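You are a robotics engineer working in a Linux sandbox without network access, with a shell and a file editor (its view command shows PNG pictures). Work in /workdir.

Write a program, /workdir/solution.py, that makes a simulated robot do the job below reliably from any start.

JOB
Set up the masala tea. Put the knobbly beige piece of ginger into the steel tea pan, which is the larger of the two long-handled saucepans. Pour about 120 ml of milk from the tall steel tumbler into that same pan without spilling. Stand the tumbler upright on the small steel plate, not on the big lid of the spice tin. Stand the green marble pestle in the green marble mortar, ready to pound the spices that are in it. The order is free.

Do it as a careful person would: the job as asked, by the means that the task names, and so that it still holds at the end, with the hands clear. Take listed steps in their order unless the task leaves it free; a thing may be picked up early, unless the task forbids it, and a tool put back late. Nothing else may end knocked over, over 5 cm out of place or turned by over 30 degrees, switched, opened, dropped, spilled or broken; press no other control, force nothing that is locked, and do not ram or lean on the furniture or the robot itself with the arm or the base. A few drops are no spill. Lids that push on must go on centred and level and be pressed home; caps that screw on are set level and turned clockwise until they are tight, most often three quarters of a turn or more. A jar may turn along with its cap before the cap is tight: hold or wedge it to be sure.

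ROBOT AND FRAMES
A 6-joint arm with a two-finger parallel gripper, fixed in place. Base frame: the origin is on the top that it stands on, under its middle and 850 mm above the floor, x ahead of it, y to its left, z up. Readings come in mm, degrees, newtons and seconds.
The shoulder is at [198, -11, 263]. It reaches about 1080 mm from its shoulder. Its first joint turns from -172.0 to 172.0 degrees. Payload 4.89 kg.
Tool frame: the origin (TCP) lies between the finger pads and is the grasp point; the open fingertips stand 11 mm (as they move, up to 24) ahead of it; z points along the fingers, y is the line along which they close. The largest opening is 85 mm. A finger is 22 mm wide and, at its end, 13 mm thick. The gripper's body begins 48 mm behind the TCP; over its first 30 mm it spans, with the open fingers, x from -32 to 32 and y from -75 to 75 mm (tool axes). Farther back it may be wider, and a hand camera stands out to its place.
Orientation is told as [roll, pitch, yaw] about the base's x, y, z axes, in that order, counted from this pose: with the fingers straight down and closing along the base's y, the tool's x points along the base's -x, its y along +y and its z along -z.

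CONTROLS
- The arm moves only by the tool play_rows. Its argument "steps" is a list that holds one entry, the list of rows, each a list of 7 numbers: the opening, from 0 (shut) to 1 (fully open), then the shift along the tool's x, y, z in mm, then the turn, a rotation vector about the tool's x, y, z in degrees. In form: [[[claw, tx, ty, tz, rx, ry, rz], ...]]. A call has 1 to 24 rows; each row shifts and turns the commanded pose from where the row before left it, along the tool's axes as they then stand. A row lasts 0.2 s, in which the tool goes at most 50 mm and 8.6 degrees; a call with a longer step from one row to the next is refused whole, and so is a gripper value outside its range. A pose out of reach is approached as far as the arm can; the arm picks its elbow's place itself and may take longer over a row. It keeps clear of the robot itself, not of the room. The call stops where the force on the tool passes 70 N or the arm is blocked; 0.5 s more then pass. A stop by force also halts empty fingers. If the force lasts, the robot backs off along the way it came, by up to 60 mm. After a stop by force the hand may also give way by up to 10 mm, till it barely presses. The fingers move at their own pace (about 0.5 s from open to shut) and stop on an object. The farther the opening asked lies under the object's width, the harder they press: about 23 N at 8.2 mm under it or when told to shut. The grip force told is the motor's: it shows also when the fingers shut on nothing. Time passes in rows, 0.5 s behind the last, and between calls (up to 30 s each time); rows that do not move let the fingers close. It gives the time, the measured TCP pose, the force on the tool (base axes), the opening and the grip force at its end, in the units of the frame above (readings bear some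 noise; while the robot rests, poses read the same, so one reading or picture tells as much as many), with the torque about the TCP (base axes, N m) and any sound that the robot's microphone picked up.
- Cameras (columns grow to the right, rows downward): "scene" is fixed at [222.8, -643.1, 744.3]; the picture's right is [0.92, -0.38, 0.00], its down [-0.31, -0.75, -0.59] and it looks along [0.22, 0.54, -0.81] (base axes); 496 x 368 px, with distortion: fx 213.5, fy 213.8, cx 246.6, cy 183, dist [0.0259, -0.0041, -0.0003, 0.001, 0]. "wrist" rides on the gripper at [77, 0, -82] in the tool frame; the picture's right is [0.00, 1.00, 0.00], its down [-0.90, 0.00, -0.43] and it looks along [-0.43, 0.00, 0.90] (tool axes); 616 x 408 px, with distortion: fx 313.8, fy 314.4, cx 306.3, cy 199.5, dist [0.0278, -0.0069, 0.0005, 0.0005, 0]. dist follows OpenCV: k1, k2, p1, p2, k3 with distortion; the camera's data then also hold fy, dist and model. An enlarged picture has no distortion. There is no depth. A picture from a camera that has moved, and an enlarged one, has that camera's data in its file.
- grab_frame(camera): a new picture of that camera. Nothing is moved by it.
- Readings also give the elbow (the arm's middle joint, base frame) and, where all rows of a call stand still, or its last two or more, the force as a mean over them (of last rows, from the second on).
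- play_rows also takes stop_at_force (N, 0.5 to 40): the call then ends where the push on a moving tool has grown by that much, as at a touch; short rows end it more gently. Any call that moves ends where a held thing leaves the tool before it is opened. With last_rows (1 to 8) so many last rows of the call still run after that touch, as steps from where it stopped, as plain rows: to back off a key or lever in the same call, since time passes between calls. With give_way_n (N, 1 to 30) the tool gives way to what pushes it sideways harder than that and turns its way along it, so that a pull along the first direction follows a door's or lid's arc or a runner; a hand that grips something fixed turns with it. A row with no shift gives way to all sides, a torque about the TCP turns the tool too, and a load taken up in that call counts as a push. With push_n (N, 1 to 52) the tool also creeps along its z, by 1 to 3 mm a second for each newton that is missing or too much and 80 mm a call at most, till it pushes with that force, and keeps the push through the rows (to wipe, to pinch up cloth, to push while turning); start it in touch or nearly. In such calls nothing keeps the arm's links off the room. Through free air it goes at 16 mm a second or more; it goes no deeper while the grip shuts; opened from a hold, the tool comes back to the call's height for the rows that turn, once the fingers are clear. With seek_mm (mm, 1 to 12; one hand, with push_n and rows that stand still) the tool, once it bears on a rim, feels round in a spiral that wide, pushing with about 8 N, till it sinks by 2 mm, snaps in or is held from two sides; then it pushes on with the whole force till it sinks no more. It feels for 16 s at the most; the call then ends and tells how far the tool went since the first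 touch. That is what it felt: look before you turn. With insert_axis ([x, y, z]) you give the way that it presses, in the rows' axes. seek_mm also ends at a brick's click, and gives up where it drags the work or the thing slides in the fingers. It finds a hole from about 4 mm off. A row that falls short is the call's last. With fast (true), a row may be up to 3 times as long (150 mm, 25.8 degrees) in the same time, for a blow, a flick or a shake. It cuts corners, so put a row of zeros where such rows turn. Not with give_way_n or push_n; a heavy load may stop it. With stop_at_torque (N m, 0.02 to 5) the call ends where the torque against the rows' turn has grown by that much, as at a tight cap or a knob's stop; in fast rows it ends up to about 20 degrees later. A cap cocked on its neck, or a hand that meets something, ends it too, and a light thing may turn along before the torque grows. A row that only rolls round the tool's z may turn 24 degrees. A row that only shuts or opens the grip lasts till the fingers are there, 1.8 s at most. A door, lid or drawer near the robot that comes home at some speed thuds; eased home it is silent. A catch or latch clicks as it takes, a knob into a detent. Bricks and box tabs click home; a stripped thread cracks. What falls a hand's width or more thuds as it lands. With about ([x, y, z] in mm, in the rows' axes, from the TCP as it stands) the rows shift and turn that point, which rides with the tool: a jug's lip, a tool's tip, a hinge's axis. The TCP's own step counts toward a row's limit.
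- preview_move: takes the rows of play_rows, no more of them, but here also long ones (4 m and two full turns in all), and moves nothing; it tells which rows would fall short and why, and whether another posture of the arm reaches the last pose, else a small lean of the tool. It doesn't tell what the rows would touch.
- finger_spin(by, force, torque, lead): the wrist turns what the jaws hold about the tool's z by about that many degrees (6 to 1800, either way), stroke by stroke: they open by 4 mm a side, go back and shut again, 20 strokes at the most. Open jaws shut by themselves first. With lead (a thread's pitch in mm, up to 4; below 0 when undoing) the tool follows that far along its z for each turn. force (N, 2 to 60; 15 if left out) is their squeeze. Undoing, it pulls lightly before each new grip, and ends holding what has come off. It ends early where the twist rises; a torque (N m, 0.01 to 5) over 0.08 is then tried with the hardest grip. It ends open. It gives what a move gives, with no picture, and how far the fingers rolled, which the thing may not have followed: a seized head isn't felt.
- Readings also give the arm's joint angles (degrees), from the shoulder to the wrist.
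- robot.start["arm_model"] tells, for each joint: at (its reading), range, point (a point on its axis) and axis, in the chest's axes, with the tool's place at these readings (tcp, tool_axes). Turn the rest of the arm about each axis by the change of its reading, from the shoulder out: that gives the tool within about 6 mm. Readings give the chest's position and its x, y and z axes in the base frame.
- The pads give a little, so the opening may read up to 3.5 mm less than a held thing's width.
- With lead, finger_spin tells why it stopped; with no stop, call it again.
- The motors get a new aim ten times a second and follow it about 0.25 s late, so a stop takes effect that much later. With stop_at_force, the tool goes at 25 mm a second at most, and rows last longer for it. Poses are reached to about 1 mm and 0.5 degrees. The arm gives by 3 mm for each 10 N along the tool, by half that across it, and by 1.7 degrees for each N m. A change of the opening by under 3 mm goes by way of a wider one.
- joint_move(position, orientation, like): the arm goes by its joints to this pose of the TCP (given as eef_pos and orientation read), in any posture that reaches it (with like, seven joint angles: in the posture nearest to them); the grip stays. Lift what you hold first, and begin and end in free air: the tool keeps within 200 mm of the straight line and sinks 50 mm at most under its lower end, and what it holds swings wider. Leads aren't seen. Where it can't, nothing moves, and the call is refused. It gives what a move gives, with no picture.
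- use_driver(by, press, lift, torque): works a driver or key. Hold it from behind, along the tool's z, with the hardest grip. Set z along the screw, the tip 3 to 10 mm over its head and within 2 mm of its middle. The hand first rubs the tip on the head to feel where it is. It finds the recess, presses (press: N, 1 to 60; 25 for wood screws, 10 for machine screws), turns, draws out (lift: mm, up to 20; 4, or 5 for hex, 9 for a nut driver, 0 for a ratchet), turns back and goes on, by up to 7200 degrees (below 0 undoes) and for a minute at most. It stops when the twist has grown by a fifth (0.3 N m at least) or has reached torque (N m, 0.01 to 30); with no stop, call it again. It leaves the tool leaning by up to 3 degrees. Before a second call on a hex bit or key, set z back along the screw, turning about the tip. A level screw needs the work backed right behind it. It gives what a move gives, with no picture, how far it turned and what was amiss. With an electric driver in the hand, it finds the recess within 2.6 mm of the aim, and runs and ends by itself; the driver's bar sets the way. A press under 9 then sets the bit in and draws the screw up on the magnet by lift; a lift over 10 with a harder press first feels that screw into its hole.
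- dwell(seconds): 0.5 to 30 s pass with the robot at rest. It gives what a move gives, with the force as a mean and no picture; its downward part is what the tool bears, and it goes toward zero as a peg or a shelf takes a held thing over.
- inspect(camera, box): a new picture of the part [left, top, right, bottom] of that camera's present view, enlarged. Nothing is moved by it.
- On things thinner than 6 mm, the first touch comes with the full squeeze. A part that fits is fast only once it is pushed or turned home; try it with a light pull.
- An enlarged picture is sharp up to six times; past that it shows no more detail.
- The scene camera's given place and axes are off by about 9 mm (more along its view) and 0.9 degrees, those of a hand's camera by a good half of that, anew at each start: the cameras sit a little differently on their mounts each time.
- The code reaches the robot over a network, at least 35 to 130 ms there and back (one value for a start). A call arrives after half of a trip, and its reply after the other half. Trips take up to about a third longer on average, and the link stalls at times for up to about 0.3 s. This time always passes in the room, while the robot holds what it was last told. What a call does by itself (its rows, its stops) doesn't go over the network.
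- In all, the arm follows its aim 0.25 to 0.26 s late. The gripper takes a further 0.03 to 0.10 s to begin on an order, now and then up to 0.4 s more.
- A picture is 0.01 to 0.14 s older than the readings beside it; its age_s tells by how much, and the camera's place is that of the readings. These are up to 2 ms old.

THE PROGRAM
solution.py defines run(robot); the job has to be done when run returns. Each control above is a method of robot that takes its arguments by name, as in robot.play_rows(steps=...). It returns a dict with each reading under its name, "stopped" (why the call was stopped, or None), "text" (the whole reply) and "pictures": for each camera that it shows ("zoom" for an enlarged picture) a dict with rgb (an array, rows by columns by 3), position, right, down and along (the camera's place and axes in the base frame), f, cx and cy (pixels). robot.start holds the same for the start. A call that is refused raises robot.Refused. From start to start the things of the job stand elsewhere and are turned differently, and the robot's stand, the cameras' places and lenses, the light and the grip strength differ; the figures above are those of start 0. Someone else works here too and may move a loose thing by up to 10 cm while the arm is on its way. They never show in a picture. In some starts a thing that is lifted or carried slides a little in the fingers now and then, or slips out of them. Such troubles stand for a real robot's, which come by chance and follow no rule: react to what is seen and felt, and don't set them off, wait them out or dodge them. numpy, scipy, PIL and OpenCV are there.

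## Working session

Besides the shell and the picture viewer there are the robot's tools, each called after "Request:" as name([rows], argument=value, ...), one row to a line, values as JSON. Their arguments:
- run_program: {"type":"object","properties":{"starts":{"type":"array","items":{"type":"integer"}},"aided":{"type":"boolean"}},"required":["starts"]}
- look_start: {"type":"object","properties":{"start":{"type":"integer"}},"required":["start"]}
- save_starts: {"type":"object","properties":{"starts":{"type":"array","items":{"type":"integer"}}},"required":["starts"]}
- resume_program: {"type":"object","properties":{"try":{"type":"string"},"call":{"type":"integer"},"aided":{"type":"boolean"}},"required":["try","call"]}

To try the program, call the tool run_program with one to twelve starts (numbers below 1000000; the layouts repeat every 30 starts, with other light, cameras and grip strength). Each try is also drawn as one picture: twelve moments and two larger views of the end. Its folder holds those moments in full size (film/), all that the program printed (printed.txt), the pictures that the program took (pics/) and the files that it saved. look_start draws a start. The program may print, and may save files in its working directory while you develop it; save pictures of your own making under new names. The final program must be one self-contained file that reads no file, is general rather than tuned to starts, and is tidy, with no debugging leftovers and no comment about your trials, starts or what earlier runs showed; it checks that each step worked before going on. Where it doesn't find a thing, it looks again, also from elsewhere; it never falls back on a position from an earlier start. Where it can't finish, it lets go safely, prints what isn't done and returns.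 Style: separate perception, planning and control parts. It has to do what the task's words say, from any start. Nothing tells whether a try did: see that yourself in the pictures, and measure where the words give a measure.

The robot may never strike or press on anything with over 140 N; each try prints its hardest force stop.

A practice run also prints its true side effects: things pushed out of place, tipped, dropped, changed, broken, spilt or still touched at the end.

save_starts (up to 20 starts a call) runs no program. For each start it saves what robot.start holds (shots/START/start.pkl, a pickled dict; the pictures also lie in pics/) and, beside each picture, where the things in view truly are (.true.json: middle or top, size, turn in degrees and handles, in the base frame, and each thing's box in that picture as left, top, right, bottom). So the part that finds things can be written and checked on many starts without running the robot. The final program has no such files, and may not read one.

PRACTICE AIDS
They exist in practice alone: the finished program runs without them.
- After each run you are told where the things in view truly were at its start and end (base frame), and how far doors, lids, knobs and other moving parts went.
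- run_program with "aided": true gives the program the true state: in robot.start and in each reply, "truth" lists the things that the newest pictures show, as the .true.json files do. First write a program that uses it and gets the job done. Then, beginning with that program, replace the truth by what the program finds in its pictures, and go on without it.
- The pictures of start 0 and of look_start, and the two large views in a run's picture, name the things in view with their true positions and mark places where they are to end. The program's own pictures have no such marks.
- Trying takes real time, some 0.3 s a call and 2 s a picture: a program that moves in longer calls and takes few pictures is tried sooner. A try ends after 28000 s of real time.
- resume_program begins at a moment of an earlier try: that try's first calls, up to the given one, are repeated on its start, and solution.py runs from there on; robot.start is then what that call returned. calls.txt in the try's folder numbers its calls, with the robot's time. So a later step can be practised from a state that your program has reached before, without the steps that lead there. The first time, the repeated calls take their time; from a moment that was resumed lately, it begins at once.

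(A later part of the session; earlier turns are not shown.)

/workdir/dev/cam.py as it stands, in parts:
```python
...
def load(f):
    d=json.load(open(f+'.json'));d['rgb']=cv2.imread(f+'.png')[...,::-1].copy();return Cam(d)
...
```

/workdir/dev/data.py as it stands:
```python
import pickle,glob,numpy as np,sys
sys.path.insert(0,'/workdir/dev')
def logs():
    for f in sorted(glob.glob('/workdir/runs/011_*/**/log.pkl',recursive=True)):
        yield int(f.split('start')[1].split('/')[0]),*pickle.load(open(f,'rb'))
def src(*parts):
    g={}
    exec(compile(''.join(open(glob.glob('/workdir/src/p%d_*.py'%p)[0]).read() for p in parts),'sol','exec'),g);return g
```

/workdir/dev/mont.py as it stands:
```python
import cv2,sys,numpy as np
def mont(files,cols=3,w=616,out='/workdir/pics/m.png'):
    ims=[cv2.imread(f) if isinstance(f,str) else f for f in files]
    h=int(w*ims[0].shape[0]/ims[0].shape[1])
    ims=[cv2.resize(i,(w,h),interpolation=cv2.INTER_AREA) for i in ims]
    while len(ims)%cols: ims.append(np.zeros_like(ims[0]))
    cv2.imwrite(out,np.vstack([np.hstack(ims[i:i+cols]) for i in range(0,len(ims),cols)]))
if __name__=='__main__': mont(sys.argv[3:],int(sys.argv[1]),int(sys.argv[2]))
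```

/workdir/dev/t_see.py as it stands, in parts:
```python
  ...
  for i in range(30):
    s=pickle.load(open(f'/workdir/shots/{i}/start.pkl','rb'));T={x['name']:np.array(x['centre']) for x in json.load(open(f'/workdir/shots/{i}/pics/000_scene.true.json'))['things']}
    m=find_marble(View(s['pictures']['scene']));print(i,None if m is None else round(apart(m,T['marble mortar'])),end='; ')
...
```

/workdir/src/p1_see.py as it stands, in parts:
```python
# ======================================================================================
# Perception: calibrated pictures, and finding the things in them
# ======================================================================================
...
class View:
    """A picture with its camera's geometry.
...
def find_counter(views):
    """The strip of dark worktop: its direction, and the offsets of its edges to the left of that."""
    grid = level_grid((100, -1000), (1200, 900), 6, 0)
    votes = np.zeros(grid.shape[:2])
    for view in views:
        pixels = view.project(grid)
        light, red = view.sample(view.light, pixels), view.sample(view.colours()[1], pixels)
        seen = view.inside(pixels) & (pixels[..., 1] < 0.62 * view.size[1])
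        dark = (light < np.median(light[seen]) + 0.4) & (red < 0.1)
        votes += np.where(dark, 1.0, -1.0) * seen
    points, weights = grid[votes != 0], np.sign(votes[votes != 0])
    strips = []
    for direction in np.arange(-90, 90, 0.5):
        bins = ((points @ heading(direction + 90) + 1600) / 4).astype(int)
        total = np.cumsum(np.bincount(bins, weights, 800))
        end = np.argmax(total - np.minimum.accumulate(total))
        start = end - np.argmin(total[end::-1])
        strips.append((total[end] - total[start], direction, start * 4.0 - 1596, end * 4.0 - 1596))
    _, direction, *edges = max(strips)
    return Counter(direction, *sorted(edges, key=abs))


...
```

View /workdir/pics/m.png

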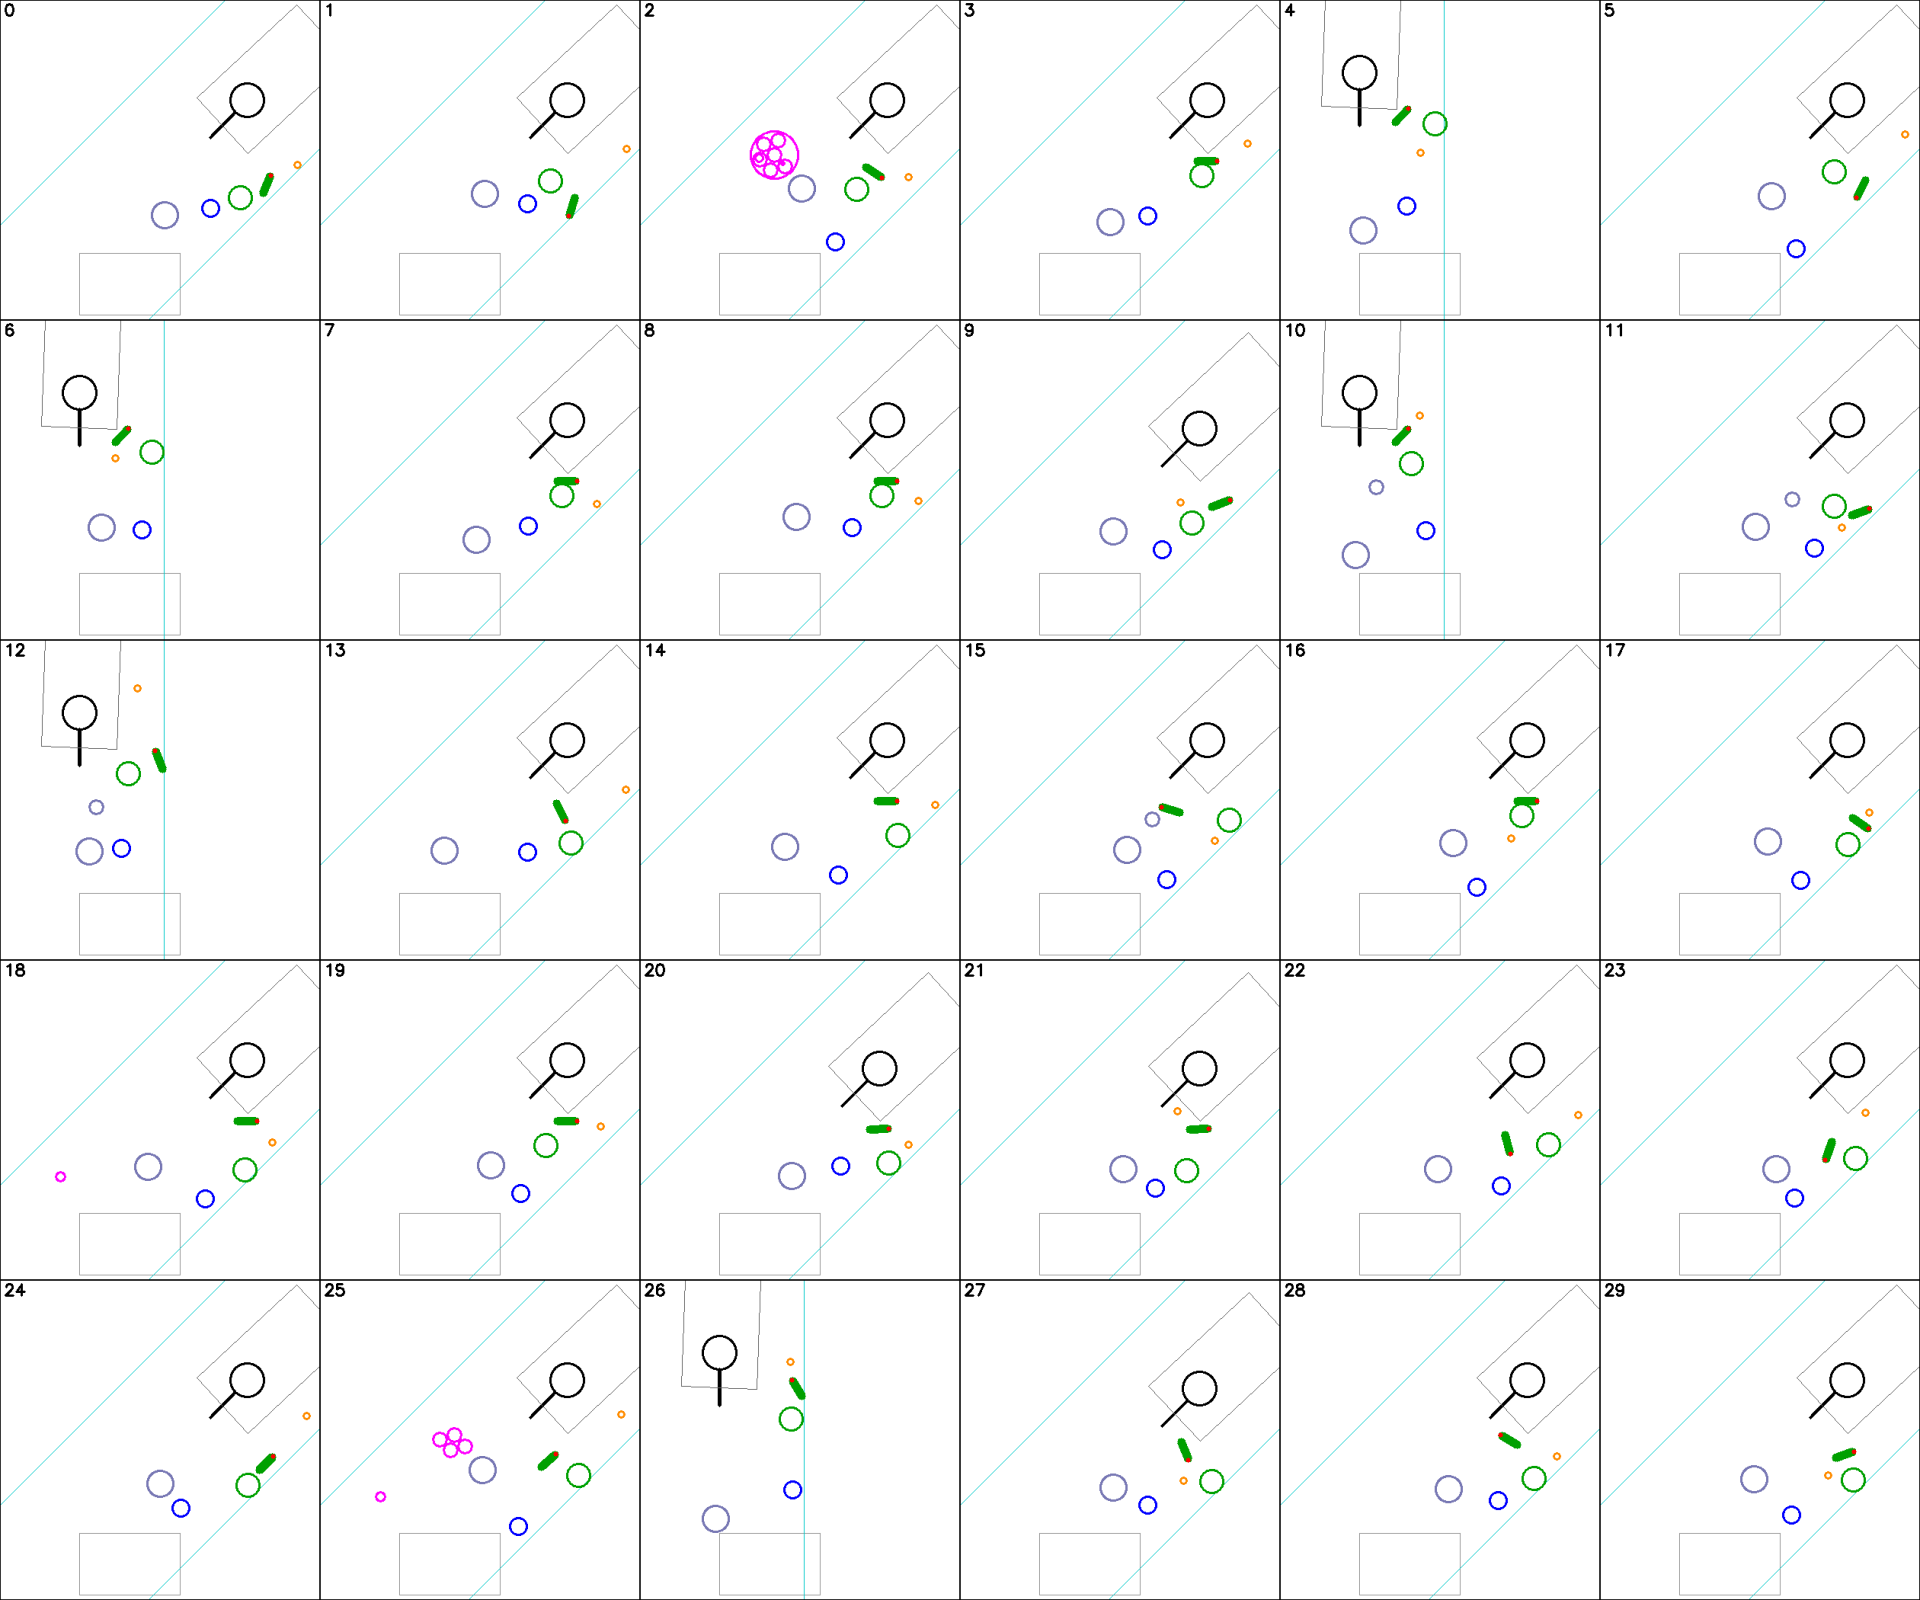

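```bash
cd /workdir; cat > dev/t_c2.py <<'E'
import sys,json;sys.path.insert(0,'/workdir/dev')
from data import *
s=''.join(open(glob.glob('/workdir/src/p%d_*.py'%p)[0]).read() for p in (0,1))
s=s.replace(" & (pixels[..., 1] < 0.62 * view.size[1])","")
exec(s)
ims=[]
for i in range(30):
    st=pickle.load(open(f'/workdir/shots/{i}/start.pkl','rb'));v=View(st['pictures']['scene'])
    print(i,tuple(float(x) for x in find_counter([v])),end='; ')
    if i in(0,4,9,12,20,26): ims.append(cv2.cvtColor(np.asarray(st['pictures']['scene']['rgb']),cv2.COLOR_RGB2BGR))
from mont import mont
mont(ims,3,496)
E
python3 dev/t_c2.py
```

```text
0 (36.0, 228.0, -1240.0); 1 (-45.0, -144.0, 1128.0); 2 (24.5, 372.0, -1408.0); 3 (-43.5, -156.0, 604.0); 4 (0.5, -164.0, 892.0); 5 (0.5, 536.0, -1012.0); 6 (2.5, -160.0, 636.0); 7 (10.5, 476.0, -1204.0); 8 (21.5, 372.0, -1372.0); 9 (2.0, 552.0, -1044.0); 10 (2.5, -184.0, 596.0); 11 (-39.5, -216.0, 640.0); 12 (0.5, -152.0, 656.0); 13 (34.5, 292.0, -1444.0); 14 (-45.5, -148.0, 1424.0); 15 (-32.5, -328.0, 592.0); 16 (-45.0, -144.0, 628.0); 17 (-32.5, -288.0, 596.0); 18 (38.0, 260.0, -1392.0); 19 (12.5, 392.0, -1236.0); 20 (-45.0, -144.0, 1484.0); 21 (35.0, 128.0, -1204.0); 22 (5.5, 448.0, -1016.0); 23 (-45.0, -136.0, 1220.0); 24 (-45.0, -156.0, 584.0); 25 (17.5, 412.0, -1156.0); 26 (-0.5, -168.0, 908.0); 27 (-45.5, -152.0, 1224.0); 28 (-45.0, -156.0, 1484.0); 29 (-45.0, -148.0, 1484.0); 
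```

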